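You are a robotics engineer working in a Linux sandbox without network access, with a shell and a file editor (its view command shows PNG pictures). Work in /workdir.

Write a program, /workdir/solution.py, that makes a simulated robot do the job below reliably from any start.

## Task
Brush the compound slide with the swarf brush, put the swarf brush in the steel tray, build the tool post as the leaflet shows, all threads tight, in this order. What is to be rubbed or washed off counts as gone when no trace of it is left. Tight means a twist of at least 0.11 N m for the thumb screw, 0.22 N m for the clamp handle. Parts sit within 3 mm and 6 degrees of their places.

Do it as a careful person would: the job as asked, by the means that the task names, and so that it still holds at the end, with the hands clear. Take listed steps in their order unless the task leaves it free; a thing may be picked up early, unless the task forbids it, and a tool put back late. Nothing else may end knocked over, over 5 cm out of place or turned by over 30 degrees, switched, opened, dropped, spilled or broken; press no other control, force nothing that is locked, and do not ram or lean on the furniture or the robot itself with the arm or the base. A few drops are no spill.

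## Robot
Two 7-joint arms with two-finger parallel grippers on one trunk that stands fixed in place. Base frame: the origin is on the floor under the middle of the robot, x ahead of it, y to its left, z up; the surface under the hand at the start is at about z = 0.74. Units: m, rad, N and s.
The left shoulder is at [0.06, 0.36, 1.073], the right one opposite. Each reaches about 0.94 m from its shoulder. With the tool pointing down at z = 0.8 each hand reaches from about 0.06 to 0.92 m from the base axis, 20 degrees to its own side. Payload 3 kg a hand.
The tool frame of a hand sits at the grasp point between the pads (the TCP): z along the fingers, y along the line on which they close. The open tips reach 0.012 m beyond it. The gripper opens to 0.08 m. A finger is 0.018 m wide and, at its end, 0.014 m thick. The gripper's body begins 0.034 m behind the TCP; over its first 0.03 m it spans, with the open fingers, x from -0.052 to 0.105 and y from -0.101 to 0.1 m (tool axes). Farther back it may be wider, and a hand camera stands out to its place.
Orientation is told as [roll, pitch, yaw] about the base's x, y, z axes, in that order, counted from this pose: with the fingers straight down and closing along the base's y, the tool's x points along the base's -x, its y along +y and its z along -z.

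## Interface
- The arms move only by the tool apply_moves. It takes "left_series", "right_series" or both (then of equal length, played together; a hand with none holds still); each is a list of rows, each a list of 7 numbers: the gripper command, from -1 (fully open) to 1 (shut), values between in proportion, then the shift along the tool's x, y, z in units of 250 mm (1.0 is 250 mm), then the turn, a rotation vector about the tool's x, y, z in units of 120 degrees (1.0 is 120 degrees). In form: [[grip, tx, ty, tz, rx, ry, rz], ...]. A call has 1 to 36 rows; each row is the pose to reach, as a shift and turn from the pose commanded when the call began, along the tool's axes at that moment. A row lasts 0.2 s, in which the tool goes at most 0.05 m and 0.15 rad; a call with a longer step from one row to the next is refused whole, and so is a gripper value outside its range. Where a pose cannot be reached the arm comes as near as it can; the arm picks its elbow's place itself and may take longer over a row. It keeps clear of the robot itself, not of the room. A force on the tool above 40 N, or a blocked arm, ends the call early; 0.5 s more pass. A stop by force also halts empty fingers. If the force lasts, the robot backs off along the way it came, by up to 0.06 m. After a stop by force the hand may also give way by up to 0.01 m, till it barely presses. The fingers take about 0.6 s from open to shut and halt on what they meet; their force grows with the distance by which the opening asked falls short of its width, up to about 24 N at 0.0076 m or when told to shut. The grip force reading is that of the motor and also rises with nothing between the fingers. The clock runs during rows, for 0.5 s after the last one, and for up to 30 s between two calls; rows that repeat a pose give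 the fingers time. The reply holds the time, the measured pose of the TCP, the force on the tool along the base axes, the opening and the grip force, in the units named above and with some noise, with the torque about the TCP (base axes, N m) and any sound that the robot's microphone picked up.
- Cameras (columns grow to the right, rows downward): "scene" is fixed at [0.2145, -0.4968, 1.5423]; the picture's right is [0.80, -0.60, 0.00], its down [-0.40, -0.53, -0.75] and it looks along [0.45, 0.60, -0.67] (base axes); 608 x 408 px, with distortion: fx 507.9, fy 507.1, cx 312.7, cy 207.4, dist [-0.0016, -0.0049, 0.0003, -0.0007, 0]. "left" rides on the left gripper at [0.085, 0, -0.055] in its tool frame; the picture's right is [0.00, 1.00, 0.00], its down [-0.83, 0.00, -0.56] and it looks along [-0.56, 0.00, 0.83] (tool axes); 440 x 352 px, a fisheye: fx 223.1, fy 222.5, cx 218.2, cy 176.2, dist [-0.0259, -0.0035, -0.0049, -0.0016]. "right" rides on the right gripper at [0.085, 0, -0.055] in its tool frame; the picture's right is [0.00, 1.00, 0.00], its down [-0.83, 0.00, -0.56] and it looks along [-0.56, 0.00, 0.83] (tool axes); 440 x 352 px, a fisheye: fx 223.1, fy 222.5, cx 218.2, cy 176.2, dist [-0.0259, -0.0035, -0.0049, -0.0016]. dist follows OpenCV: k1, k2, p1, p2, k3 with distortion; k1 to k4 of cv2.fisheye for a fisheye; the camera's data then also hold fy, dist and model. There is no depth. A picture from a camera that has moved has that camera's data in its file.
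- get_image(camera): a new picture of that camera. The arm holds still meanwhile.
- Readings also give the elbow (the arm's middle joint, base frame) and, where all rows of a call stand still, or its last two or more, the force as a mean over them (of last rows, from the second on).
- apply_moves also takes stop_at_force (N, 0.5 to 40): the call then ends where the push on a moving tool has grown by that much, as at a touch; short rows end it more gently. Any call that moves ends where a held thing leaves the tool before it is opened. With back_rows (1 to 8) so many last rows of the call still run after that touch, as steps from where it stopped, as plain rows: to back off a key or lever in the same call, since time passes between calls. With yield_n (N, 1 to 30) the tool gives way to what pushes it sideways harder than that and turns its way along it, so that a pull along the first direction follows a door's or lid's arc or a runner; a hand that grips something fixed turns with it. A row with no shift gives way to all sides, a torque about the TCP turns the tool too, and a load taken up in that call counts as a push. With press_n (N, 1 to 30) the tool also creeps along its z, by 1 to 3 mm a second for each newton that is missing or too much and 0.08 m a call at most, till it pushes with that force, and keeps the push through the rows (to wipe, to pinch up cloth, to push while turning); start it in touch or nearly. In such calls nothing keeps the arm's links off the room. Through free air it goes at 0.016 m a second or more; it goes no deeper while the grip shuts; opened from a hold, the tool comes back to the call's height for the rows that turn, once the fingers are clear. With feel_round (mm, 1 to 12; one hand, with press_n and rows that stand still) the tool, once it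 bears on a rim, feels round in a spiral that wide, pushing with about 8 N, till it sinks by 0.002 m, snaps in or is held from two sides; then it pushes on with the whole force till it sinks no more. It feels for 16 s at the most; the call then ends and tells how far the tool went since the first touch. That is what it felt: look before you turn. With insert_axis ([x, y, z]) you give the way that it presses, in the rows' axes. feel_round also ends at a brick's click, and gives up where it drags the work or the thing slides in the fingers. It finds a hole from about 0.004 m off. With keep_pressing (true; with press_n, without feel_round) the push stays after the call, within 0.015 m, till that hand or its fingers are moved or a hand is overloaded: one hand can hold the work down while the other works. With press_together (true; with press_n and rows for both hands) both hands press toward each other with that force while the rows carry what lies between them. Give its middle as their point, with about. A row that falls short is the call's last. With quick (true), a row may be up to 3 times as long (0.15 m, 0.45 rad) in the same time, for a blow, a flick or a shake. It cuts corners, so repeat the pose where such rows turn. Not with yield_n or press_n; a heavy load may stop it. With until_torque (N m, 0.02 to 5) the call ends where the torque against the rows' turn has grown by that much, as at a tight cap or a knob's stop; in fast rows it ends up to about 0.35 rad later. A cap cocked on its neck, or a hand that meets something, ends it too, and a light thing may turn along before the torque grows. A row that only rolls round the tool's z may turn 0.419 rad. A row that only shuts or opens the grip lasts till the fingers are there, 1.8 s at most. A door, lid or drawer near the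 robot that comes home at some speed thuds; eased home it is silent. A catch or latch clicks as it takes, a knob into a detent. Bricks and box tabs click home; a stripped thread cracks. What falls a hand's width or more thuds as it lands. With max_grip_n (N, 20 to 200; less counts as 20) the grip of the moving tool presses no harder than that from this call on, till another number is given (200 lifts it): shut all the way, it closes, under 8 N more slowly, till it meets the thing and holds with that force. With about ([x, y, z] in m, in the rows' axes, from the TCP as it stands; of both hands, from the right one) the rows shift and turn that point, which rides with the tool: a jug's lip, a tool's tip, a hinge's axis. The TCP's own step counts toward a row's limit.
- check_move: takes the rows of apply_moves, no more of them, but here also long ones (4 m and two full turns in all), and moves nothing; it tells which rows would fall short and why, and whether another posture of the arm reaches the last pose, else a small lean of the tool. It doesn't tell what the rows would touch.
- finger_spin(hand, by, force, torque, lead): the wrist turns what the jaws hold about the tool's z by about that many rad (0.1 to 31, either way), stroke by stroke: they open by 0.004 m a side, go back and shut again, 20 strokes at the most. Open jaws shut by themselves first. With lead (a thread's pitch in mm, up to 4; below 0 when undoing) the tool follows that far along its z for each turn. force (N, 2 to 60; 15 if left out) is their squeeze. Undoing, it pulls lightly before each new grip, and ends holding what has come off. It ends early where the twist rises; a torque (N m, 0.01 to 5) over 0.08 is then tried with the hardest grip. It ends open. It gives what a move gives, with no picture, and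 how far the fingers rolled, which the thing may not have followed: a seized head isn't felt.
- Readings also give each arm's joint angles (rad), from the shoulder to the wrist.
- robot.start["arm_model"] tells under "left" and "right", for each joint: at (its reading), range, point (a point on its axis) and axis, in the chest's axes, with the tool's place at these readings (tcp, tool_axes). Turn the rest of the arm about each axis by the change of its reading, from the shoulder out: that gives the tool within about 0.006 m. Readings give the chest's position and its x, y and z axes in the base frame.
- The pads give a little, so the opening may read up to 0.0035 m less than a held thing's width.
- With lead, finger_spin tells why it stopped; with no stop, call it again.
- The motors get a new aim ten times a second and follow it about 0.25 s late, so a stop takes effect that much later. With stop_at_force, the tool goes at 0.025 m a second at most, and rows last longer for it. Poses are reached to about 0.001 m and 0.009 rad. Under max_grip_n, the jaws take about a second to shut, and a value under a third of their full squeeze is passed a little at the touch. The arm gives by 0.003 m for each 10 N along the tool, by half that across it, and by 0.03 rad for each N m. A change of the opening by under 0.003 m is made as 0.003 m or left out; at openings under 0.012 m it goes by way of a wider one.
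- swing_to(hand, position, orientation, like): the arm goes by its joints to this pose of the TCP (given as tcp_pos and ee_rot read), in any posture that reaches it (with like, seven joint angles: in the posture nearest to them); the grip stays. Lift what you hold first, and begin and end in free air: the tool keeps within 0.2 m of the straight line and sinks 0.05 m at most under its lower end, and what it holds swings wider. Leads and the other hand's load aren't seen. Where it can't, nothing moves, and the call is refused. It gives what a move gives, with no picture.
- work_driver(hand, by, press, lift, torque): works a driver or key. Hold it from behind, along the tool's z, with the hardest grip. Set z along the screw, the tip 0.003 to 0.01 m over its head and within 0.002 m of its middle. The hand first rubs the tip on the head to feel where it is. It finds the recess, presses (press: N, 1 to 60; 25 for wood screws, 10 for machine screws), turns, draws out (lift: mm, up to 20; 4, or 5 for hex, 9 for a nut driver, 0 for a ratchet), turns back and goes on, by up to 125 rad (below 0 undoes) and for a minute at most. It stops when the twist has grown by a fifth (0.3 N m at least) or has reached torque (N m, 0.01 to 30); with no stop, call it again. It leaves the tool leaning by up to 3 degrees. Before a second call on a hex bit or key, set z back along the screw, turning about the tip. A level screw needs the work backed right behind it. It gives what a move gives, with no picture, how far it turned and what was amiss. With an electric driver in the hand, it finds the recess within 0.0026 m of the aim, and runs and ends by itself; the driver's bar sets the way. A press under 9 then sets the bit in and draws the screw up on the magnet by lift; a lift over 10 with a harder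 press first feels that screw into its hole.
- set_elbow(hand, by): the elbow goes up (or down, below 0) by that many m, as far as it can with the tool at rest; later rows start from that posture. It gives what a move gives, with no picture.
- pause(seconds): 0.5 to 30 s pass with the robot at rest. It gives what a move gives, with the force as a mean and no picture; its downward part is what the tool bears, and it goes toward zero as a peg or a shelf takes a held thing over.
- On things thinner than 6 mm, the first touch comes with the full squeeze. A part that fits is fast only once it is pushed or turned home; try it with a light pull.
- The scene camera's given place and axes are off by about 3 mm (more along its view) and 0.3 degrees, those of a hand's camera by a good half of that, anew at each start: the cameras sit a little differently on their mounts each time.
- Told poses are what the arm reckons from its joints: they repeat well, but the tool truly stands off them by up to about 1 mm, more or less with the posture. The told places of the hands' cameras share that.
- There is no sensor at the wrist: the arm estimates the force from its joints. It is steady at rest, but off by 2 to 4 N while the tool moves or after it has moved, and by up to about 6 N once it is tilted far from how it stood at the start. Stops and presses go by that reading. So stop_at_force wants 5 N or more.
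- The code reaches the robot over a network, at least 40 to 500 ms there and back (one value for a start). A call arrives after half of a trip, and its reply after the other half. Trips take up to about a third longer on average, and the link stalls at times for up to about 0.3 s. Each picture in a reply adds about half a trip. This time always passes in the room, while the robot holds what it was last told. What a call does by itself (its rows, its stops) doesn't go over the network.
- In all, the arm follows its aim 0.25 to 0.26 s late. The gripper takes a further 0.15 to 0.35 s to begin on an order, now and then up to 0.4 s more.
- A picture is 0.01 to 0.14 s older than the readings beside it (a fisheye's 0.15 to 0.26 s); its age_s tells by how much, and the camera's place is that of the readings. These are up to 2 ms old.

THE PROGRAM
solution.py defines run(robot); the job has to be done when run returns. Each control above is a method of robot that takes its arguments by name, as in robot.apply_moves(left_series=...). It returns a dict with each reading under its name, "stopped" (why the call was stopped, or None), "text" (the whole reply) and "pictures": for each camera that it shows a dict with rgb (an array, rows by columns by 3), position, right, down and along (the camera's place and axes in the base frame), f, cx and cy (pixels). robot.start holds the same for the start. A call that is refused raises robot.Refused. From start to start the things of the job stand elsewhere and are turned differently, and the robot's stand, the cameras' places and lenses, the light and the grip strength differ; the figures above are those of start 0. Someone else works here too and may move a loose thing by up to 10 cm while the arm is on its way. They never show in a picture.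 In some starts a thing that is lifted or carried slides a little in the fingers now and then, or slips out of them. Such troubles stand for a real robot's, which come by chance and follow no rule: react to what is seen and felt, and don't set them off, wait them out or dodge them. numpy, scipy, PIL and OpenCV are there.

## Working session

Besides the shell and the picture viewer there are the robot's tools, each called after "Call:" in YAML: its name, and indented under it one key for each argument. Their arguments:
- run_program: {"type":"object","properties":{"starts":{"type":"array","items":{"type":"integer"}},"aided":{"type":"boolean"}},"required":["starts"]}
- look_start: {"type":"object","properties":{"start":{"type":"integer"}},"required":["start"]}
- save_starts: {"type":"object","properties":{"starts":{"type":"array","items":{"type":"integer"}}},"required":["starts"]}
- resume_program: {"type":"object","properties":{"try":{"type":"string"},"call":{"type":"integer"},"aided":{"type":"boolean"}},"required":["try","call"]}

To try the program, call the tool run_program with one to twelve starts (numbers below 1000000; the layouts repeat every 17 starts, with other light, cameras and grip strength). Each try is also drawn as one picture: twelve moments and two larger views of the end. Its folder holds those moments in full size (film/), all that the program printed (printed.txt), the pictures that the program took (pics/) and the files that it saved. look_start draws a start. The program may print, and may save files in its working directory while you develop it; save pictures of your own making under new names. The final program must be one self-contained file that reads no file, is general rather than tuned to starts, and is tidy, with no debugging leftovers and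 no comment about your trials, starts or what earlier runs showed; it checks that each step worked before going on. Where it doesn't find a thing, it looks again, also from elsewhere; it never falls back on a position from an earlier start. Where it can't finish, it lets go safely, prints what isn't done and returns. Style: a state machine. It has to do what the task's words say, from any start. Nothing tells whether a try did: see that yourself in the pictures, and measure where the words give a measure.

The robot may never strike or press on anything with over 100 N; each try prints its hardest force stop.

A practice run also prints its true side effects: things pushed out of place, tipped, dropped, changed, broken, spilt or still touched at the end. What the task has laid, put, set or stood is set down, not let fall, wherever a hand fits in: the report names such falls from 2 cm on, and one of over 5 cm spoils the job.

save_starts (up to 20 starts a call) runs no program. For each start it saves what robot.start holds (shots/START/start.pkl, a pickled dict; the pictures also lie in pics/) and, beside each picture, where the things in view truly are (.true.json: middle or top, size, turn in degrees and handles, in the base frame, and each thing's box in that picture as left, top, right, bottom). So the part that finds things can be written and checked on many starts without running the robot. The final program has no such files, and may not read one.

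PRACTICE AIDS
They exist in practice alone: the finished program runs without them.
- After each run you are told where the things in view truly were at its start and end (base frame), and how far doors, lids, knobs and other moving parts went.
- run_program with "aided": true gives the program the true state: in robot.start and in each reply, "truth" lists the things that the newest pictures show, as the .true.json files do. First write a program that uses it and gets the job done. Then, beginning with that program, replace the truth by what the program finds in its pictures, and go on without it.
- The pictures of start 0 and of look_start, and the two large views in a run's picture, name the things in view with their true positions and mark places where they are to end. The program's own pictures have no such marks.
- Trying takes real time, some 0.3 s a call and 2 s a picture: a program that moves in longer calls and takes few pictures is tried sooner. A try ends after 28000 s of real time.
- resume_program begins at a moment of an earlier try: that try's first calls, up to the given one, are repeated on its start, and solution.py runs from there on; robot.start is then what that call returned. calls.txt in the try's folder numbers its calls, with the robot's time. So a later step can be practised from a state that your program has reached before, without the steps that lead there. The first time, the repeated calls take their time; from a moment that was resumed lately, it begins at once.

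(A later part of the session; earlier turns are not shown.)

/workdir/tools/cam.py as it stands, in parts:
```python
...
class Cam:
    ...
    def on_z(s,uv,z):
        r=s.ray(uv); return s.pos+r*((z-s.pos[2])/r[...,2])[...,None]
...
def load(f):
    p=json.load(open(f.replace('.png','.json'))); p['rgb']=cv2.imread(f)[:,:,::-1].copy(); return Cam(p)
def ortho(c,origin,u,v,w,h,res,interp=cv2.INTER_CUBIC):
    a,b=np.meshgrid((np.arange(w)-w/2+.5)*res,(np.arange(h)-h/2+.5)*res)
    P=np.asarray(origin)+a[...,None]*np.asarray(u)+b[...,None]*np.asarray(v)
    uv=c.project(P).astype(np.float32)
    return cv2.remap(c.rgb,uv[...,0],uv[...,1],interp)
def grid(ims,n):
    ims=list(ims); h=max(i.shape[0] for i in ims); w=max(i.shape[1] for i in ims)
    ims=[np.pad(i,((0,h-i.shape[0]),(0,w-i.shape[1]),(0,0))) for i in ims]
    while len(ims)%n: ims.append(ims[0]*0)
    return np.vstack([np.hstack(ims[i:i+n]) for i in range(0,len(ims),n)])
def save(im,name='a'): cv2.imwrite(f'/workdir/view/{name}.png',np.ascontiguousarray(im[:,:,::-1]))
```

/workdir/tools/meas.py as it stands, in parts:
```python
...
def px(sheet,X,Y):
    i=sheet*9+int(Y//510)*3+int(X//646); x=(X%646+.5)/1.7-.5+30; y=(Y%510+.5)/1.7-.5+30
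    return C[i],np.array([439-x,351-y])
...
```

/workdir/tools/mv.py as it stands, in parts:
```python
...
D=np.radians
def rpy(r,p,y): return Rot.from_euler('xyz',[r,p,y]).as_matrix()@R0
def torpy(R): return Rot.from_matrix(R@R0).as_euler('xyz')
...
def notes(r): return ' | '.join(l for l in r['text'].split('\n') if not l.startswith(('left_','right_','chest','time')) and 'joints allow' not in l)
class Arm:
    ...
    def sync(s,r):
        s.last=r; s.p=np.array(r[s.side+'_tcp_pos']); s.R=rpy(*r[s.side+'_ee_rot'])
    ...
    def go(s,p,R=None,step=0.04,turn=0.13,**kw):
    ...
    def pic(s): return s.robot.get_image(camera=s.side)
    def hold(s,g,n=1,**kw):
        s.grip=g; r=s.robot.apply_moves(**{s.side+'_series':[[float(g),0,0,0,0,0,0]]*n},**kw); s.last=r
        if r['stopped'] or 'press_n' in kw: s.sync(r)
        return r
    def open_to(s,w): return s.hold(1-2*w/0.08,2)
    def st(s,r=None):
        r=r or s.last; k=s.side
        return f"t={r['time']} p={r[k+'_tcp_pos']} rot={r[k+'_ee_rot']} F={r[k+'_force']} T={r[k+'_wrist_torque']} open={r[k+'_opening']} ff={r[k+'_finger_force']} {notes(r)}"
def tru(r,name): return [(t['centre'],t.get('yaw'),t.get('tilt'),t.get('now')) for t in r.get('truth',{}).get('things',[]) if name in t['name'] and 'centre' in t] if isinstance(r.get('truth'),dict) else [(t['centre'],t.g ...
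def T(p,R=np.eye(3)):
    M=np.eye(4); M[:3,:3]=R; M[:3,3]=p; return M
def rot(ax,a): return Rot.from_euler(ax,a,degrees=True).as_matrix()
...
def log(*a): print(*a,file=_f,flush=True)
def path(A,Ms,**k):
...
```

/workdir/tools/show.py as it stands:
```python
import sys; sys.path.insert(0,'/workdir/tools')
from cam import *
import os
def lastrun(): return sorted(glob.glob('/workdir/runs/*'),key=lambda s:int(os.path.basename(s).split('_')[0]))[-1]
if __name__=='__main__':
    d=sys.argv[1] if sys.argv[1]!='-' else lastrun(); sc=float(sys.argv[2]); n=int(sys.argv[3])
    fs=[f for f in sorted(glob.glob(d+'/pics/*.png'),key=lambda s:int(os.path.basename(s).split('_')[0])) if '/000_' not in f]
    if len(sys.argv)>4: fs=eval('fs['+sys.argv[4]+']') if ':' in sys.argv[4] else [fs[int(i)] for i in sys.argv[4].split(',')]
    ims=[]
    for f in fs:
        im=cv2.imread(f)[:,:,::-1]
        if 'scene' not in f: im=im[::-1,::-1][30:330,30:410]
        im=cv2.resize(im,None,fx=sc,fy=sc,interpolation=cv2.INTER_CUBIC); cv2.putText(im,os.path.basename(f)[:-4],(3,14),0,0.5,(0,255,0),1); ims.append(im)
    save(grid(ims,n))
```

```bash
cd /workdir; grep -v STOP runs/011*/log.txt | sed 's/; the commanded pose now[a-z ,'"'"']*//; s/T=\[[^]]*\]//'; tail -1 runs/011*/calls.txt; python3 tools/show.py - 1.0 4
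```

```text
pick sleeve t=12.6 p=[0.7711, -0.2397, 0.7991] rot=[0.0, 0.0, 0.0] F=[-0.6, 1.5, 0.2]  open=0.0193 ff=23.9  [([0.771, -0.24, 0.776], 129.0, 0, None)]
touch sleeve t=21.7 p=[0.6607, -0.0907, 0.799] rot=[0.0, 0.0, 0.0] F=[-0.1, 1.3, 1.4]  open=0.0193 ff=24.2 stopped in row 5 (right hand): the force on the tool changed by as much as was asked[([0.661, -0.091, 0.776], 129.0, 0, None)]
feel t=39.2 p=[0.6567, -0.0886, 0.796] rot=[0.005, 0.001, -0.028] F=[-1.8, -1.0, 7.3]  open=0.0193 ff=23.9 the right tool went since the first touch: [-0.0043, 0.002, -0.003] [([0.658, -0.089, 0.777], 131.0, 7, None)]
open t=41.2 p=[0.6569, -0.0888, 0.7959] rot=[0.003, 0.001, -0.028] F=[-0.6, 0.0, 0.3]  open=0.0403 ff=0.1  [([0.66, -0.09, 0.776], 131.0, 0, None)]
pick pin t=57.5 p=[0.6254, -0.073, 0.7795] rot=[-0.002, 0.0, -0.787] F=[0.3, -0.5, -0.6]  open=0.0071 ff=24.3  [([0.626, -0.074, 0.766], -56.0, 1, None)]
touch pin t=66.4 p=[0.7884, 0.1138, 0.8055] rot=[-0.002, 0.0, -0.787] F=[1.2, 0.0, -0.3]  open=0.0071 ff=23.8 stopped in row 4 (left hand): the force on the tool changed by as much as was asked[([0.789, 0.113, 0.792], -56.0, 0, None)]
feel t=72.2 p=[0.7886, 0.1171, 0.7935] rot=[0.002, 0.0, -0.787] F=[-0.8, -0.5, 1.3]  open=0.0071 ff=24.0 the left tool went since the first touch: [-0.0003, 0.0033, -0.012] | stopped in row 3 (left hand): it sank and bears again, or is held from two sides; the commanded pose is now the measured one [([0.789, 0.116, 0.78], -56.0, 3, None)]
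open t=73.8 p=[0.7886, 0.1171, 0.7935] rot=[0.002, 0.0, -0.787] F=[-0.5, -0.4, 0.5]  open=0.02 ff=0.1  [([0.789, 0.116, 0.779], -56.0, 0, None)]
pick sleeve t=87.6 p=[0.6602, -0.0908, 0.7995] rot=[0.002, -0.002, 0.0] F=[-1.2, 0.3, -0.8]  open=0.0193 ff=23.8  [([0.66, -0.091, 0.776], 131.0, 0, None)]
touch sleeve t=97.2 p=[0.771, 0.1347, 0.861] rot=[0.002, 0.0, 0.0] F=[-0.1, -0.2, 0.2]  open=0.0193 ff=24.0 stopped in row 15 (left hand): the force on the tool changed by as much as was asked[([0.77, 0.135, 0.837], 131.0, 2, None)]
feel t=105.8 p=[0.7693, 0.1349, 0.8251] rot=[0.0, -0.016, 0.004] F=[0.8, -0.7, -0.5]  open=0.0193 ff=24.2 the left tool went since the first touch: [-0.0015, 0.0002, -0.0004] | stopped in row 3 (left hand): it sank and bears again, or is held from two sides; the commanded pose is now the measured one [([0.769, 0.135, 0.802], 131.0, 0, None)]
open t=107.4 p=[0.7692, 0.1349, 0.825] rot=[0.0, -0.016, 0.004] F=[0.3, -0.3, -0.6]  open=0.0405 ff=0.1  [([0.769, 0.135, 0.802], 131.0, 0, None)]
pick turret t=121.0 p=[0.8536, 0.2903, 0.7983] rot=[0.0, 0.002, 0.101] F=[-1.3, 1.1, 2.2]  open=0.0577 ff=24.1  [([0.853, 0.29, 0.776], -174.0, 0, None)]
touch turret t=129.8 p=[0.7704, 0.136, 0.8642] rot=[-0.002, 0.002, 0.002] F=[-1.0, -1.0, -6.7]  open=0.0577 ff=24.3 stopped in row 14 (left hand): the force on the tool changed by as much as was asked[([0.77, 0.136, 0.842], 180.0, 0, None)]
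feel t=139.5 p=[0.7693, 0.1338, 0.8238] rot=[-0.002, -0.002, 0.009] F=[2.6, 0.6, -4.8]  open=0.0577 ff=24.0 the left tool went since the first touch: [-0.0015, -0.0019, -0.0002] | heard: thud, thud, thud | stopped in row 3 (left hand): it sank and bears again, or is held from two sides; the commanded pose is now the measured one [([0.769, 0.134, 0.802], -180.0, 0, None)]
open t=142.1 p=[0.7693, 0.1338, 0.8238] rot=[-0.002, -0.002, 0.009] F=[-0.2, 0.4, -1.6]  open=0.0798 ff=0.0  [([0.769, 0.134, 0.802], -180.0, 0, None)]
62 144.0 s get_image
```

View /workdir/view/a.png

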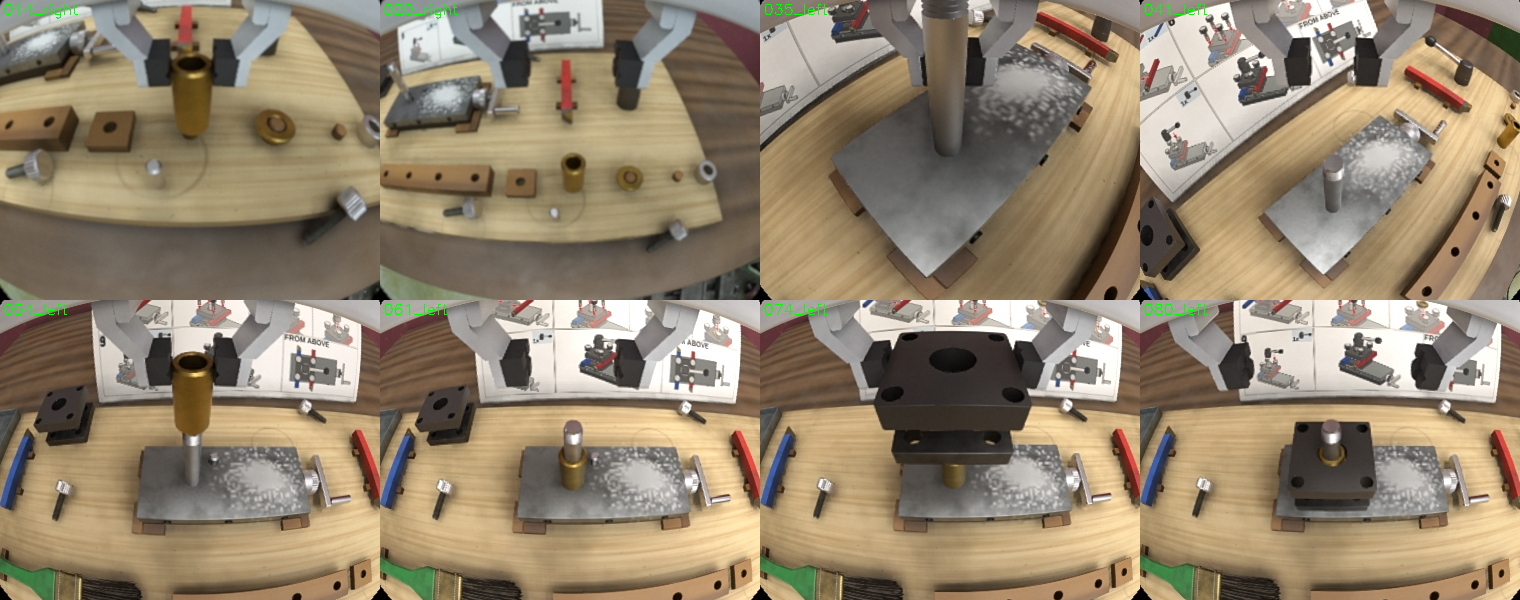

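```bash
cd /workdir
cat > tools/ex.py <<'E'
from mv import *
def pick(A,p,R,w,name,up=0.13):
    p=np.array(p); A.go([A.p[0],A.p[1],max(A.p[2],0.9)]); A.go([p[0],p[1],0.9],R); A.go(p+[0,0,0.05],R); A.open_to(w); A.go(p,step=0.01,stop_at_force=8); A.hold(1); log('pick',name,A.st(),near(A,name)); A.go(p+[0,0,up],step=0.03)
def near(A,name): return sorted(tru(A.last,name),key=lambda t:np.linalg.norm(np.array(t[0])-A.p))[:1]
def ins(A,p,R,h,name,w,F=10,feel=4,rel=True):
    p=np.array(p); A.go([p[0],p[1],max(A.p[2],p[2]+h+0.02)],R); A.go(p+[0,0,h+0.003],R,step=0.01); A.pic()
    r=A.go(p-[0,0,0.002],step=0.002,stop_at_force=5); log('touch',name,A.st(),near(A,name))
    if feel and A.p[2]>p[2]+0.0015: r=A.hold(1,3,press_n=F,feel_round=feel,insert_axis=[float(v) for v in A.R.T@[0,0,-1]]); log('feel',A.st(),near(A,name))
    if rel: A.open_to(w); log('open',A.st(),near(A,name)); A.go([A.p[0],A.p[1],0.9],step=0.02); A.pic()
E
cat > solution.py <<'E'
import sys,os,time
sys.path.insert(0,'/workdir/tools')
from ex import *
def run(robot):
    L=Arm(robot,'left'); A=Arm(robot,'right'); V=rpy(0,0,0)
    R=rpy(0,D(-15),0)
    pick(L,[0.780-0.043,0.347,0.771],R,0.03,'blue'); log(near(L,'blue'))
    p=np.array([0.7695-0.043,0.1345+0.0225,0.7915+0.006+0.003+0.002])
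    L.go(p+[0,0.025,0.09]); L.go(p+[0,0.025,0],step=0.015); L.pic(); log(L.st(),near(L,'blue'))
    L.go(p,step=0.003,stop_at_force=5); log(L.st(),near(L,'blue'))
    L.go(L.p+[0,-0.004,0],step=0.001,stop_at_force=5); log('core',L.st(),near(L,'blue')); L.go(p)
    L.go(L.p+[0,0,0.008],step=0.001,stop_at_force=5); log('roof',L.st(),near(L,'blue')); L.go(p)
    L.go(L.p+[0,0,-0.003],step=0.001,stop_at_force=5); log('floor',L.st(),near(L,'blue')); L.open_to(0.03); log(near(L,'blue')); L.go(L.p+[-0.03,0,0.1]); L.pic()
    # lying screw -> rack
    S=T([0.749,0.269,0.762],rot('z',117)@rot('x',80))
    t=near(L,'thumb'); 
    a=np.array([np.cos(D(-153)),np.sin(D(-153)),0])
    log(tru(L.last,'thumb'))
    L.go([0.74,0.27,0.83],V); L.pic()
E
```

```text
(no output)
```

Call:
resume_program:
  try: "011_start0"
  call: 61
  aided: true

```text
start 0: the program ran to its end; ended at 177 s after 21 calls; force stops 0; side effects: post screw on the floor; picture: runs/012_start0/film.png
truly, at the start (base frame, m): swarf brush middle [0.66, 0.3, 0.768], turned -90.0 degrees; compound slide middle [0.77, 0.074, 0.803], turned -90.0 degrees; post tray top [0.745, 0.437, 0.759], turned -90.0 degrees; index pin middle [0.626, -0.073, 0.765], turned -56.0 degrees; centre sleeve middle [0.771, -0.24, 0.776], turned 130.0 degrees; tool turret middle [0.853, 0.29, 0.776], turned -174.0 degrees; blue turning tool middle [0.783, 0.347, 0.768], turned -90.0 degrees; red turning tool middle [0.782, -0.085, 0.768], turned 90.0 degrees; thrust washer middle [0.66, -0.143, 0.764], turned -90.0 degrees; spacing collar middle [0.66, -0.232, 0.762], turned -120.0 degrees; thumb screw middle [0.871, -0.027, 0.762], turned -71.0 degrees; thumb screw middle [0.599, -0.172, 0.756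], turned 123.0 degrees; thumb screw middle [0.628, 0.019, 0.762], turned 149.0 degrees; thumb screw middle [0.749, 0.269, 0.762], turned 117.0 degrees; clamp handle middle [0.8, -0.16, 0.781], turned 0.0 degrees; green brush bristles middle [0.66, 0.199, 0.769], turned to 0.6 degrees (shut 0.0, open 50.0)
truly, at the end (base frame, m): swarf brush middle [0.66, 0.3, 0.768], turned -90.0 degrees; compound slide middle [0.77, 0.074, 0.803], turned -90.0 degrees; post tray top [0.745, 0.437, 0.759], turned -90.0 degrees; centre sleeve middle [0.769, 0.135, 0.802], turned 128.0 degrees; tool turret middle [0.769, 0.134, 0.802], turned -179.0 degrees; blue turning tool middle [0.773, 0.157, 0.798], turned -90.0 degrees; red turning tool middle [0.782, -0.085, 0.768], turned 90.0 degrees; thrust washer middle [0.66, -0.143, 0.764], turned -90.0 degrees; spacing collar middle [0.66, -0.232, 0.762], turned -120.0 degrees; thumb screw middle [0.871, -0.027, 0.762], turned -71.0 degrees; thumb screw middle [0.628, 0.019, 0.762], turned 149.0 degrees; thumb screw middle [0.749, 0.269, 0.762], turned 117.0 degrees; clamp handle middle [0.801, -0.16, 0.779], turned 0.0 degrees; green brush bristles middle [0.66, 0.199, 0.769], turned to 0.6 degrees (shut 0.0, open 50.0); tool post board middle [0.745, 0.115, 0.755], turned -90.0 degrees; steel tray middle [0.745, 0.437, 0.764], turned -90.0 degrees
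truly, parts that move: green brush bristles turns from 0 (shut) to 50 (open) degrees: 0.6 at the start, 0.6 to 0.6 on the way, 0.6 at the end
```

```bash
cd /workdir; cat > tools/lg.sh <<'E'
d=$(ls -d /workdir/runs/* | sort -V | tail -1); grep -v STOP $d/log.txt | sed "s/; the commanded pose [a-z ,']*//; s/T=\[[^]]*\]//; s/the force on the tool changed by as much as was asked/touch/"; echo $d; tail -1 $d/calls.txt
E
sh tools/lg.sh; python3 - <<'E'
import sys; sys.path.insert(0,'/workdir/tools')
from show import *
fs=sorted(glob.glob(lastrun()+'/pics/*.png'))[-3:]; print(fs)
c=load(fs[-1])
save(grid([c.rgb[::-1,::-1],load(fs[0]).rgb[::-1,::-1],ortho(c,[0.749,0.269,0.762],[0,-1,0],[-1,0,0],350,350,0.0002)],3))
E
```

```text
pick blue t=154.9 p=[0.7373, 0.3467, 0.7712] rot=[0.003, -0.262, 0.002] F=[-0.7, -0.2, -0.3]  open=0.0117 ff=24.2  [([0.783, 0.347, 0.768], -90.0, 0, None)]
[([0.783, 0.347, 0.898], -90.0, 0, None)]
t=160.4 p=[0.7265, 0.1815, 0.8018] rot=[0.003, -0.26, 0.002] F=[-0.3, -0.2, -2.4]  open=0.0117 ff=23.9  [([0.772, 0.181, 0.799], -90.0, 0, None)]
t=163.3 p=[0.7261, 0.1573, 0.802] rot=[0.003, -0.26, 0.002] F=[-0.6, 0.5, -2.2]  open=0.0117 ff=23.9  [([0.772, 0.157, 0.799], -90.0, 0, None)]
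core t=165.1 p=[0.7262, 0.1554, 0.8019] rot=[0.004, -0.258, 0.007] F=[0.8, 3.9, -2.5]  open=0.0117 ff=23.5  [([0.772, 0.156, 0.798], -90.0, 0, None)]
roof t=168.8 p=[0.7258, 0.157, 0.8063] rot=[0.003, -0.258, 0.002] F=[-1.1, 0.2, -3.7]  open=0.0117 ff=23.4 stopped in row 9 (left hand): touch[([0.772, 0.157, 0.803], -90.0, 0, None)]
floor t=171.4 p=[0.7271, 0.1566, 0.8012] rot=[0.002, -0.263, 0.002] F=[-0.7, 0.0, 1.5]  open=0.0117 ff=24.1  [([0.773, 0.157, 0.798], -90.0, 0, None)]
[([0.773, 0.157, 0.798], -90.0, 0, None)]
[([0.871, -0.027, 0.762], -71.0, 80, None), ([0.709, -0.334, 0.007], -140.0, 80, None), ([0.628, 0.019, 0.762], 149.0, 80, None), ([0.749, 0.269, 0.762], 117.0, 80, None)]
/workdir/runs/012_start0
82 176.5 s get_image
['/workdir/runs/012_start0/pics/092_left.png', '/workdir/runs/012_start0/pics/103_left.png', '/workdir/runs/012_start0/pics/105_left.png']
```

View /workdir/view/a.png

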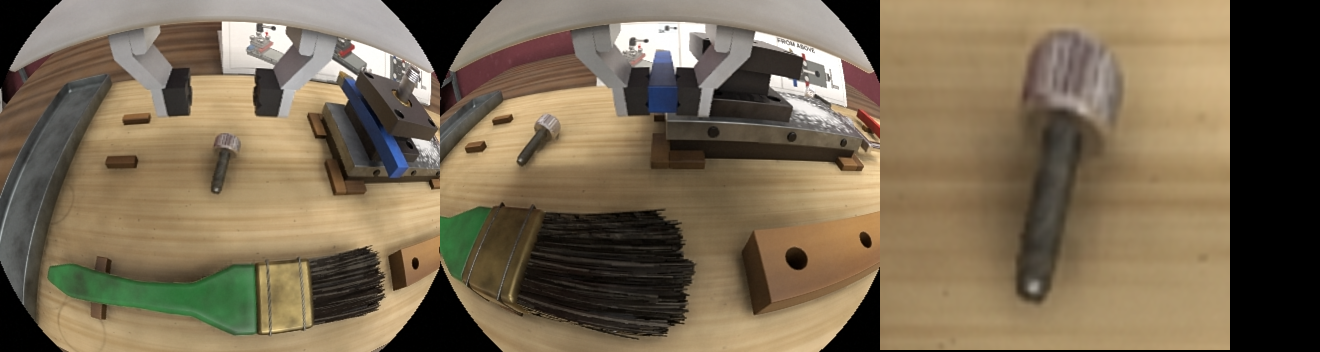

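```bash
cd /workdir
python3 - <<'E'
import sys; sys.path.insert(0,'/workdir/tools')
from meas import *
c,uv=px(0,1795,1428); h=c.on_z(uv,0.764); c,uv=px(0,1665,1464); t=c.on_z(uv,0.7585); print(h,t,np.degrees(np.arctan2(*(t-h)[1::-1])))
E
cat > solution.py <<'E'
import sys,os,time
sys.path.insert(0,'/workdir/tools')
from ex import *
def run(robot):
    L=Arm(robot,'left'); A=Arm(robot,'right'); V=rpy(0,0,0)
    L.open_to(0.035)
    hd=101
    a=np.array([np.cos(D(hd))*np.cos(D(10)),np.sin(D(hd))*np.cos(D(10)),-np.sin(D(10))])
    h=np.array([0.628,0.019,0.762])-0.015*a
    S=T(h,rot('z',hd)@rot('y',-80))     # head frame, z from tip to head
    print(S[:3,2],-a)
    Rg=rot('z',hd-180)@rpy(0,D(45),0)
    M=T(h+np.array([0,0,0.0075])-0.001*a,Rg); G=inv(S)@M
    L.go([0.65,0.1,0.9]); pick(L,M[:3,3],Rg,0.035,'thumb'); L.pic()
    P=T([0.66,0.0912,0.755+0.036],rot('z',180))@G; log(torpy(P[:3,:3]))
    ins(L,P[:3,3],P[:3,:3],0.016,'thumb',0.035)
    log(tru(L.last,'thumb'))
    L.go([0.66,0.0912,0.84],V); L.pic()
E
```

```text
[0.62760716 0.00330933 0.764     ] [0.62184859 0.03824587 0.7585    ] 99.35986975134172
```

Call:
resume_program:
  try: "012_start0"
  call: 81
  aided: true

```text
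start 0: the program ran to its end; ended at 210 s after 19 calls; force stops 0; side effects: post screw on the floor; picture: runs/013_start0/film.png
truly, at the start (base frame, m): swarf brush middle [0.66, 0.3, 0.768], turned -90.0 degrees; compound slide middle [0.77, 0.074, 0.803], turned -90.0 degrees; post tray top [0.745, 0.437, 0.759], turned -90.0 degrees; index pin middle [0.626, -0.073, 0.765], turned -56.0 degrees; centre sleeve middle [0.771, -0.24, 0.776], turned 130.0 degrees; tool turret middle [0.853, 0.29, 0.776], turned -174.0 degrees; blue turning tool middle [0.783, 0.347, 0.768], turned -90.0 degrees; red turning tool middle [0.782, -0.085, 0.768], turned 90.0 degrees; thrust washer middle [0.66, -0.143, 0.764], turned -90.0 degrees; spacing collar middle [0.66, -0.232, 0.762], turned -120.0 degrees; thumb screw middle [0.871, -0.027, 0.762], turned -71.0 degrees; thumb screw middle [0.599, -0.172, 0.756], turned 123.0 degrees; thumb screw middle [0.628, 0.019, 0.762], turned 149.0 degrees; thumb screw middle [0.749, 0.269, 0.762], turned 117.0 degrees; clamp handle middle [0.8, -0.16, 0.781], turned 0.0 degrees; green brush bristles middle [0.66, 0.199, 0.769], turned to 0.6 degrees (shut 0.0, open 50.0)
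truly, at the end (base frame, m): swarf brush middle [0.66, 0.3, 0.768], turned -90.0 degrees; compound slide middle [0.77, 0.074, 0.803], turned -90.0 degrees; post tray top [0.745, 0.437, 0.759], turned -90.0 degrees; centre sleeve middle [0.769, 0.135, 0.802], turned 128.0 degrees; tool turret middle [0.769, 0.134, 0.802], turned -179.0 degrees; blue turning tool middle [0.773, 0.157, 0.798], turned -90.0 degrees; red turning tool middle [0.782, -0.085, 0.768], turned 90.0 degrees; thrust washer middle [0.66, -0.143, 0.764], turned -90.0 degrees; spacing collar middle [0.66, -0.232, 0.762], turned -120.0 degrees; thumb screw middle [0.871, -0.027, 0.762], turned -71.0 degrees; thumb screw middle [0.631, 0.02, 0.762], turned 150.0 degrees; thumb screw middle [0.749, 0.269, 0.762], turned 117.0 degrees; clamp handle middle [0.801, -0.16, 0.779], turned 0.0 degrees; tool post board middle [0.745, 0.115, 0.755], turned -90.0 degrees; green brush bristles middle [0.66, 0.199, 0.769], turned to 0.6 degrees (shut 0.0, open 50.0); leaflet middle [1.011, 0.062, 0.873], turned -87.0 degrees
truly, parts that move: green brush bristles turns from 0 (shut) to 50 (open) degrees: 0.6 at the start, 0.6 to 0.6 on the way, 0.6 at the end
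[ 0.18791018 -0.96671406  0.17364818] [ 0.18791018 -0.96671406  0.17364818]
```

```bash
cd /workdir; sh tools/lg.sh; python3 tools/show.py - 1.0 4 -4:
```

```text
pick thumb t=191.9 p=[0.6336, 0.004, 0.7875] rot=[0.004, 0.789, -1.375] F=[0.0, 0.8, 3.4]  open=0.0 ff=19.0  [([0.631, 0.018, 0.764], -170.0, 90, None)]
[-8.50923810e-19 -6.10865238e-01 -1.23301289e-16]
touch thumb t=203.5 p=[0.6519, 0.0915, 0.791] rot=[0.004, -0.606, 0.0] F=[0.0, -0.7, -0.3]  open=0.0 ff=18.4  [([0.631, 0.02, 0.762], 150.0, 80, None)]
open t=205.1 p=[0.6518, 0.0916, 0.791] rot=[-0.003, -0.613, 0.004] F=[-0.2, -1.1, -0.6]  open=0.035 ff=0.1  [([0.631, 0.02, 0.762], 150.0, 80, None)]
[([0.871, -0.027, 0.762], -71.0, 80, None), ([0.631, 0.02, 0.762], 150.0, 80, None), ([0.749, 0.269, 0.762], 117.0, 80, None)]
/workdir/runs/013_start0
100 209.4 s get_image
```

View /workdir/view/a.png

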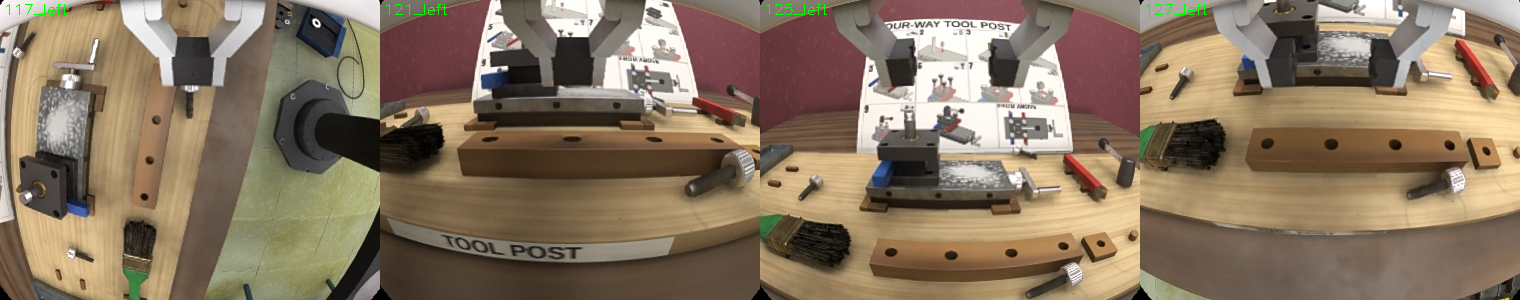

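```bash
cd /workdir; cat >> tools/ex.py <<'E'
def swing(A,p,R):
    r=A.robot.swing_to(hand=A.side,position=[float(v) for v in p],orientation=[float(v) for v in torpy(R)]); A.sync(r); log('swing',A.st(),r[A.side+'_joint angles'])
E
cat > solution.py <<'E'
import sys,os,time
sys.path.insert(0,'/workdir/tools')
from ex import *
def run(robot):
    L=Arm(robot,'left'); A=Arm(robot,'right'); V=rpy(0,0,0)
    L.open_to(0.035)
    hd=170.5
    a=np.array([np.cos(D(hd))*np.cos(D(10)),np.sin(D(hd))*np.cos(D(10)),-np.sin(D(10))])
    h=np.array([0.749,0.269,0.762])-0.015*a
    S=T(h,rot('z',hd)@rot('y',-80))     # head frame, z from tip to head
    Rg=rot('z',hd)@rpy(0,D(-20),0)
    M=T(h+np.array([0,0,0.0065]),Rg); G=inv(S)@M
    L.go([0.7,0.27,0.95]); swing(L,[0.72,0.27,0.95],Rg); pick(L,M[:3,3],Rg,0.035,'thumb'); L.pic()
    P=T([0.66,0.0912,0.755+0.036],rot('z',110))@G; log(torpy(P[:3,:3]))
    L.go([0.66,0.2,0.96]); swing(L,P[:3,3]+[0,0,0.15],P[:3,:3])
    ins(L,P[:3,3],P[:3,:3],0.016,'thumb',0.035)
    swing(L,[0.66,0.0912,0.95],V); L.go([0.66,0.0912,0.84],V); L.pic()
    c=near(L,'thumb')[0][0]
    pick(L,[c[0],c[1],c[2]+0.021],V,0.035,'thumb')
    ins(L,[0.747,0.157,0.804+0.042+0.003],V,0.005,'thumb',0.035,F=6,feel=0,rel=False)
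    for k in range(3):
        r=robot.finger_spin(hand='left',by=31,force=15,torque=0.15,lead=1.25); L.sync(r); log('spin',L.st(),near(L,'thumb'),near(L,'blue'))
    L.open_to(0.035); L.go(L.p+[0,0,0.05]); L.pic()
E
```

```text
(no output)
```

Call:
resume_program:
  try: "012_start0"
  call: 81
  aided: true

```text
start 0: the program ran to its end; ended at 456 s after 41 calls; force stops 0; side effects: post screw on the floor; picture: runs/014_start0/film.png
truly, at the start (base frame, m): swarf brush middle [0.66, 0.3, 0.768], turned -90.0 degrees; compound slide middle [0.77, 0.074, 0.803], turned -90.0 degrees; post tray top [0.745, 0.437, 0.759], turned -90.0 degrees; index pin middle [0.626, -0.073, 0.765], turned -56.0 degrees; centre sleeve middle [0.771, -0.24, 0.776], turned 130.0 degrees; tool turret middle [0.853, 0.29, 0.776], turned -174.0 degrees; blue turning tool middle [0.783, 0.347, 0.768], turned -90.0 degrees; red turning tool middle [0.782, -0.085, 0.768], turned 90.0 degrees; thrust washer middle [0.66, -0.143, 0.764], turned -90.0 degrees; spacing collar middle [0.66, -0.232, 0.762], turned -120.0 degrees; thumb screw middle [0.871, -0.027, 0.762], turned -71.0 degrees; thumb screw middle [0.599, -0.172, 0.756], turned 123.0 degrees; thumb screw middle [0.628, 0.019, 0.762], turned 149.0 degrees; thumb screw middle [0.749, 0.269, 0.762], turned 117.0 degrees; clamp handle middle [0.8, -0.16, 0.781], turned 0.0 degrees; green brush bristles middle [0.66, 0.199, 0.769], turned to 0.6 degrees (shut 0.0, open 50.0)
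truly, at the end (base frame, m): swarf brush middle [0.66, 0.301, 0.768], turned -90.0 degrees; compound slide middle [0.771, 0.075, 0.803], turned -90.0 degrees; post tray top [0.745, 0.437, 0.759], turned -90.0 degrees; centre sleeve middle [0.771, 0.135, 0.802], turned 128.0 degrees; tool turret middle [0.771, 0.135, 0.802], turned 179.0 degrees; blue turning tool middle [0.775, 0.158, 0.798], turned -90.0 degrees; red turning tool middle [0.782, -0.085, 0.768], turned 90.0 degrees; thrust washer middle [0.66, -0.143, 0.764], turned -90.0 degrees; spacing collar middle [0.66, -0.232, 0.762], turned -120.0 degrees; thumb screw middle [0.871, -0.026, 0.762], turned -71.0 degrees; thumb screw middle [0.628, 0.019, 0.762], turned 149.0 degrees; thumb screw middle [0.749, 0.158, 0.825], turned 87.0 degrees; clamp handle middle [0.802, -0.16, 0.778], turned 0.0 degrees; tool post board middle [0.745, 0.115, 0.755], turned -90.0 degrees; green brush bristles middle [0.66, 0.199, 0.769], turned to 0.6 degrees (shut 0.0, open 50.0); leaflet middle [1.011, 0.062, 0.873], turned -87.0 degrees
truly, parts that move: green brush bristles turns from 0 (shut) to 50 (open) degrees: 0.6 at the start, 0.6 to 0.6 on the way, 0.6 at the end
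```

```bash
cd /workdir; sh tools/lg.sh; python3 tools/show.py - 1.0 4 -4:
```

```text
swing t=184.5 p=[0.7201, 0.2701, 0.9502] rot=[0.0, -0.353, 2.976] F=[-0.3, -1.3, -0.2]  open=0.0347 ff=0.0  [-0.368, 0.883, 0.794, 1.243, -0.531, 1.599, -2.899]
pick thumb t=193.5 p=[0.7641, 0.2669, 0.7707] rot=[0.005, -0.349, 2.979] F=[-1.2, 3.0, 0.5]  open=0.0168 ff=23.8  [([0.749, 0.269, 0.762], 118.0, 80, None)]
[4.44089210e-16 1.04719755e+00 1.91986218e+00]
swing t=204.8 p=[0.6582, 0.0973, 0.943] rot=[-0.004, 1.046, 1.916] F=[-1.8, -2.8, -3.0]  open=0.0168 ff=24.1  [0.113, 0.387, 0.194, 2.053, 1.625, 0.714, 0.838]
touch thumb t=212.2 p=[0.6573, 0.0972, 0.7984] rot=[-0.023, 1.047, 1.904] F=[-1.3, 0.3, 1.1]  open=0.0168 ff=24.0 stopped in row 9 (left hand): touch[([0.659, 0.092, 0.782], 98.0, 1, None)]
feel t=217.8 p=[0.6568, 0.0972, 0.7927] rot=[-0.106, 1.033, 1.887] F=[-1.0, -0.4, 1.2]  open=0.0168 ff=24.0 the left tool went since the first touch: [-0.0006, -0.0001, -0.0051] | stopped in row 3 (left hand): it sank and bears again, or is held from two sides[([0.66, 0.092, 0.776], 101.0, 3, None)]
open t=219.4 p=[0.6568, 0.0972, 0.7927] rot=[-0.106, 1.033, 1.887] F=[-0.9, -0.3, -0.1]  open=0.035 ff=0.1  [([0.661, 0.092, 0.776], 101.0, 0, None)]
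swing t=224.5 p=[0.66, 0.0911, 0.95] rot=[0.005, 0.002, -0.004] F=[-0.2, 0.4, -1.9]  open=0.035 ff=0.0  [1.042, 0.576, -0.721, 1.742, 0.438, 0.995, 0.152]
pick thumb t=235.0 p=[0.6611, 0.0925, 0.7967] rot=[0.0, -0.002, 0.0] F=[-0.1, 0.1, -0.5]  open=0.017 ff=23.7  [([0.661, 0.093, 0.776], 102.0, 1, None)]
touch thumb t=242.5 p=[0.7467, 0.1565, 0.8509] rot=[0.002, -0.002, 0.0] F=[0.1, -0.9, -0.3]  open=0.0168 ff=24.2 stopped in row 5 (left hand): touch[([0.746, 0.157, 0.83], 101.0, 0, None)]
spin t=308.7 p=[0.7487, 0.1561, 0.8482] rot=[0.007, 0.002, 2.445] F=[0.4, 0.5, -1.1]  open=0.0471 ff=0.1 fingers rolled: 8.046 | strokes: 8 [([0.748, 0.156, 0.828], -2.0, 0, None)] [([0.775, 0.157, 0.798], -89.0, 0, None)]
spin t=375.7 p=[0.7481, 0.1558, 0.8465] rot=[0.011, 0.002, 2.44] F=[0.5, 0.1, -0.7]  open=0.0283 ff=0.0 fingers rolled: 7.278 | strokes: 8 [([0.748, 0.156, 0.827], -75.0, 0, None)] [([0.775, 0.157, 0.798], -88.0, 0, None)]
spin t=453.1 p=[0.7488, 0.158, 0.845] rot=[-0.006, -0.012, -1.089] F=[-0.7, 0.2, -0.7]  open=0.0722 ff=0.1 fingers rolled: 9.669 | strokes: 6 | stopped: the twist at the wrist rose to the torque asked for [([0.749, 0.158, 0.825], 87.0, 0, None)] [([0.775, 0.158, 0.798], -90.0, 0, None)]
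/workdir/runs/014_start0
122 456.1 s get_image
```

View /workdir/view/a.png

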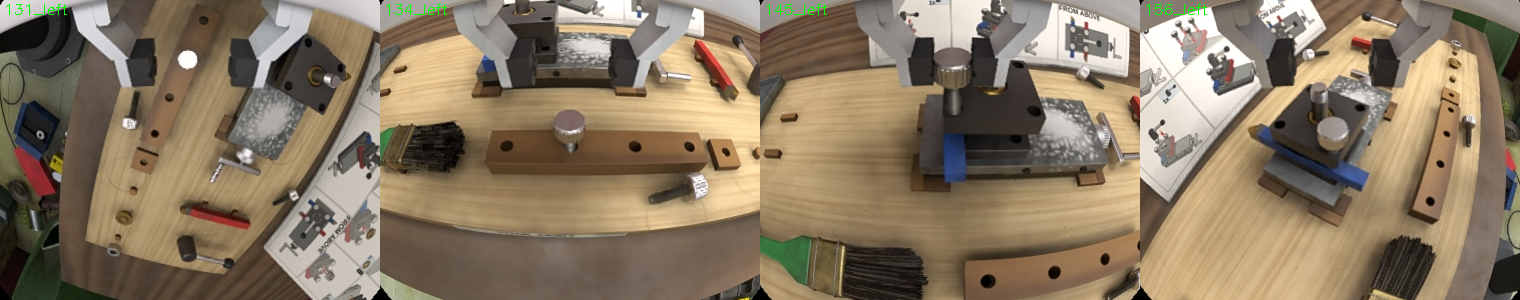

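```bash
cd /workdir
cat > solution.py <<'E'
import sys,os,time
sys.path.insert(0,'/workdir/tools')
from ex import *
def run(robot):
    L=Arm(robot,'left'); A=Arm(robot,'right'); V=rpy(0,0,0)
    L.grip=-1; L.open_to(0.03)
    c=[0.749,0.158]
    y0=-45+55
    L.go([*c,0.9],rpy(0,0,D(y0))); L.go([*c,0.845],step=0.01); L.hold(1); r=robot.pause(seconds=0.5); log(r['left_wrist_torque'])
    for k in range(1,16):
        L.go(L.p,rpy(0,0,D(y0-2*k*(1+k/8)))); r=robot.pause(seconds=0.5); log(round(2*k*(1+k/8),1),r['left_ee_rot'][2],r['left_wrist_torque'][2],near(L,'thumb')[0][1],near(L,'turret')[0][1],notes(L.last))
    L.open_to(0.03); r=robot.pause(seconds=0.5); log(r['left_wrist_torque'])
    S=np.array([0.771,0.135,0])
    pick(L,[0.66,-0.143,0.773],V,0.04,'washer'); ins(L,S+[0,0,0.834],V,0.03,'washer',0.034)
    L.go([0.55,0.35,1.0])
    pick(A,[0.66,-0.232,0.772],V,0.04,'collar'); ins(A,[0.66,-0.198,0.772],V,0.008,'collar',0.04,feel=0)
    pick(A,[0.7685,-0.16,0.793],V,0.05,'handle'); A.pic()
E
```

```text
(no output)
```

Call:
resume_program:
  try: "014_start0"
  call: 121
  aided: true

```text
start 0: the program ran to its end; ended at 566 s after 75 calls; force stops 0; side effects: post screw on the floor; post handle is still touched; picture: runs/015_start0/film.png
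truly, at the start (base frame, m): swarf brush middle [0.66, 0.3, 0.768], turned -90.0 degrees; compound slide middle [0.77, 0.074, 0.803], turned -90.0 degrees; post tray top [0.745, 0.437, 0.759], turned -90.0 degrees; index pin middle [0.626, -0.073, 0.765], turned -56.0 degrees; centre sleeve middle [0.771, -0.24, 0.776], turned 130.0 degrees; tool turret middle [0.853, 0.29, 0.776], turned -174.0 degrees; blue turning tool middle [0.783, 0.347, 0.768], turned -90.0 degrees; red turning tool middle [0.782, -0.085, 0.768], turned 90.0 degrees; thrust washer middle [0.66, -0.143, 0.764], turned -90.0 degrees; spacing collar middle [0.66, -0.232, 0.762], turned -120.0 degrees; thumb screw middle [0.871, -0.027, 0.762], turned -71.0 degrees; thumb screw middle [0.599, -0.172, 0.756], turned 123.0 degrees; thumb screw middle [0.628, 0.019, 0.762], turned 149.0 degrees; thumb screw middle [0.749, 0.269, 0.762], turned 117.0 degrees; clamp handle middle [0.8, -0.16, 0.781], turned 0.0 degrees; green brush bristles middle [0.66, 0.199, 0.769], turned to 0.6 degrees (shut 0.0, open 50.0)
truly, at the end (base frame, m): swarf brush middle [0.66, 0.3, 0.768], turned -90.0 degrees; compound slide middle [0.771, 0.074, 0.803], turned -90.0 degrees; post tray top [0.745, 0.437, 0.759], turned -90.0 degrees; tool turret middle [0.771, 0.135, 0.802], turned 177.0 degrees; blue turning tool middle [0.776, 0.158, 0.798], turned -92.0 degrees; red turning tool middle [0.782, -0.085, 0.768], turned 90.0 degrees; thrust washer middle [0.77, 0.135, 0.825], turned -90.0 degrees; spacing collar middle [0.66, -0.198, 0.762], turned -120.0 degrees; thumb screw middle [0.871, -0.027, 0.762], turned -71.0 degrees; thumb screw middle [0.628, 0.019, 0.762], turned 149.0 degrees; thumb screw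 middle [0.749, 0.158, 0.825], turned 74.0 degrees; clamp handle middle [0.801, -0.162, 0.91], turned 0.0 degrees; green brush bristles middle [0.66, 0.199, 0.769], turned to 0.6 degrees (shut 0.0, open 50.0); steel tray middle [0.745, 0.437, 0.764], turned -90.0 degrees; tool post board middle [0.745, 0.115, 0.755], turned -90.0 degrees; leaflet middle [1.011, 0.062, 0.873], turned -87.0 degrees
truly, parts that move: green brush bristles turns from 0 (shut) to 50 (open) degrees: 0.6 at the start, 0.6 to 0.6 on the way, 0.6 at the end
```

```bash
cd /workdir; sh tools/lg.sh; python3 tools/show.py - 1.0 4 -5:
```

```text
[0.08, -0.14, 0.05]
2.2 0.136 0.02 85.0 178.0 
5.0 0.086 0.02 84.0 177.0 
8.2 0.033 0.06 83.0 177.0 
12.0 -0.031 0.19 81.0 177.0 
16.2 -0.11 0.0 79.0 177.0 
21.0 -0.191 0.12 78.0 176.0 
26.2 -0.282 0.11 78.0 176.0 
32.0 -0.38 0.13 78.0 176.0 
38.2 -0.491 0.12 77.0 176.0 
45.0 -0.611 0.02 76.0 176.0 
52.2 -0.74 0.25 76.0 177.0 
60.0 -0.869 0.23 76.0 177.0 
68.2 -1.011 0.2 74.0 177.0 
77.0 -1.169 0.18 75.0 177.0 
86.2 -1.326 0.18 74.0 177.0 
[0.16, 0.17, 0.0]
pick washer t=512.6 p=[0.6591, -0.1429, 0.7728] rot=[0.002, 0.005, -0.002] F=[-1.3, 0.4, 0.8]  open=0.0251 ff=23.9  [([0.66, -0.143, 0.764], -90.0, 0, None)]
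touch washer t=520.4 p=[0.7711, 0.1347, 0.8615] rot=[0.0, 0.002, -0.002] F=[0.1, 0.6, 0.9]  open=0.0251 ff=23.9 stopped in row 5 (left hand): touch[([0.772, 0.135, 0.853], -90.0, 0, None)]
feel t=524.8 p=[0.7699, 0.1352, 0.8356] rot=[0.0, -0.002, -0.002] F=[0.4, 0.0, 0.5]  open=0.0251 ff=23.5 the left tool went since the first touch: [-0.0013, 0.0001, -0.0251] | stopped in row 3 (left hand): it sank and bears again, or is held from two sides[([0.771, 0.135, 0.827], -90.0, 9, None)]
open t=526.1 p=[0.7699, 0.1352, 0.8356] rot=[0.0, -0.002, -0.002] F=[0.2, 0.1, 0.3]  open=0.0338 ff=0.1  [([0.77, 0.135, 0.825], -90.0, 0, None)]
pick collar t=541.7 p=[0.6599, -0.2316, 0.7761] rot=[0.0, 0.0, -0.003] F=[0.7, 0.4, 2.6]  open=0.0228 ff=23.8  [([0.66, -0.232, 0.762], -120.0, 0, None)]
touch collar t=550.0 p=[0.6601, -0.198, 0.776] rot=[0.0, 0.0, 0.005] F=[-0.5, 0.5, 1.7]  open=0.0228 ff=24.0 stopped in row 6 (right hand): touch[([0.66, -0.198, 0.762], -120.0, 0, None)]
open t=551.5 p=[0.6601, -0.198, 0.776] rot=[0.0, 0.0, 0.005] F=[-0.5, 0.4, 1.6]  open=0.0398 ff=0.1  [([0.66, -0.198, 0.762], -120.0, 0, None)]
pick handle t=564.0 p=[0.769, -0.1604, 0.7926] rot=[0.0, -0.003, -0.004] F=[-0.6, 1.4, 0.7]  open=0.026 ff=24.0  [([0.801, -0.161, 0.779], -1.0, 9, None)]
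/workdir/runs/015_start0
196 566.0 s get_image
```

View /workdir/view/a.png

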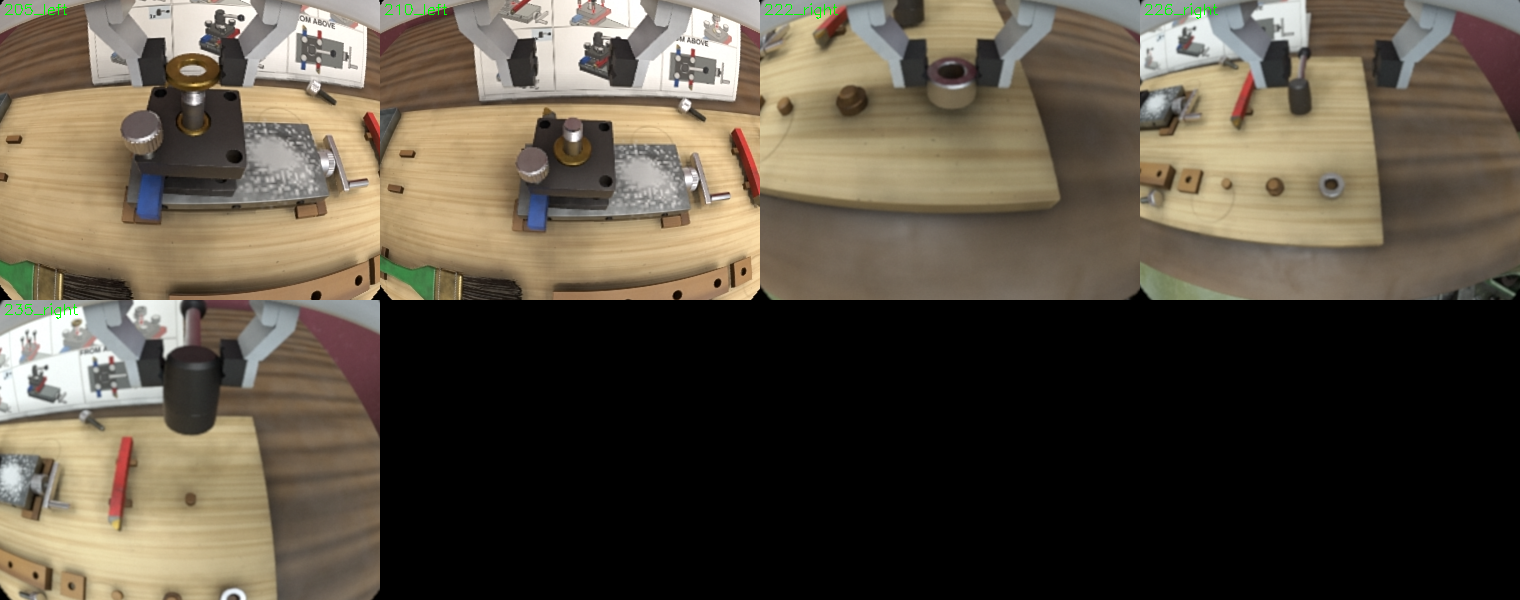

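```bash
cd /workdir
cat > solution.py <<'E'
import sys,os,time
sys.path.insert(0,'/workdir/tools')
from ex import *
def run(robot):
    L=Arm(robot,'left'); A=Arm(robot,'right'); V=rpy(0,0,0); A.grip=1
    ins(A,[0.66,-0.091,0.793],rpy(0,D(-9),0),0.008,'handle',0.05,feel=3); A.go([0.5,-0.4,1.0],V)
    S=np.array([0.771,0.135,0])
    R=rpy(0,D(-12),D(-40))
    pick(L,[0.66,-0.198,0.773],R,0.04,'collar'); ins(L,S+[0,0,0.845],rot('z',40)@R,0.026,'collar',0.034)
    t=tru(L.last,'handle')[0]; log(t)
    R=rpy(0,D(t[2]),D(t[1]))
    pick(L,np.array([0.66,-0.091,0.755])+rot('y',t[2])@[0,0,0.038],R,0.05,'handle'); ins(L,S+[0,0,0.841+0.038],V,0.012,'handle',0.05,F=6,rel=False)
    yaw=0
    for k in range(7):
        for j in range(1,3):
            r=L.go(L.p+[0,0,-0.0004],rpy(0,0,D(-90*j)),turn=0.3,until_torque=0.35); r=robot.pause(seconds=0.5); log(k,j,L.st(),r['left_wrist_torque'][2],near(L,'handle'))
        L.open_to(0.05); z=L.p[2]; log(near(L,'handle')); L.go(L.p+[0,0,0.04]); 
        L.go(L.p,V,turn=0.3); L.go([*S[:2],z],step=0.01,stop_at_force=6); L.hold(1)
    L.open_to(0.05); L.go(L.p+[0,0,0.04]); L.pic()
E
```

```text
(no output)
```

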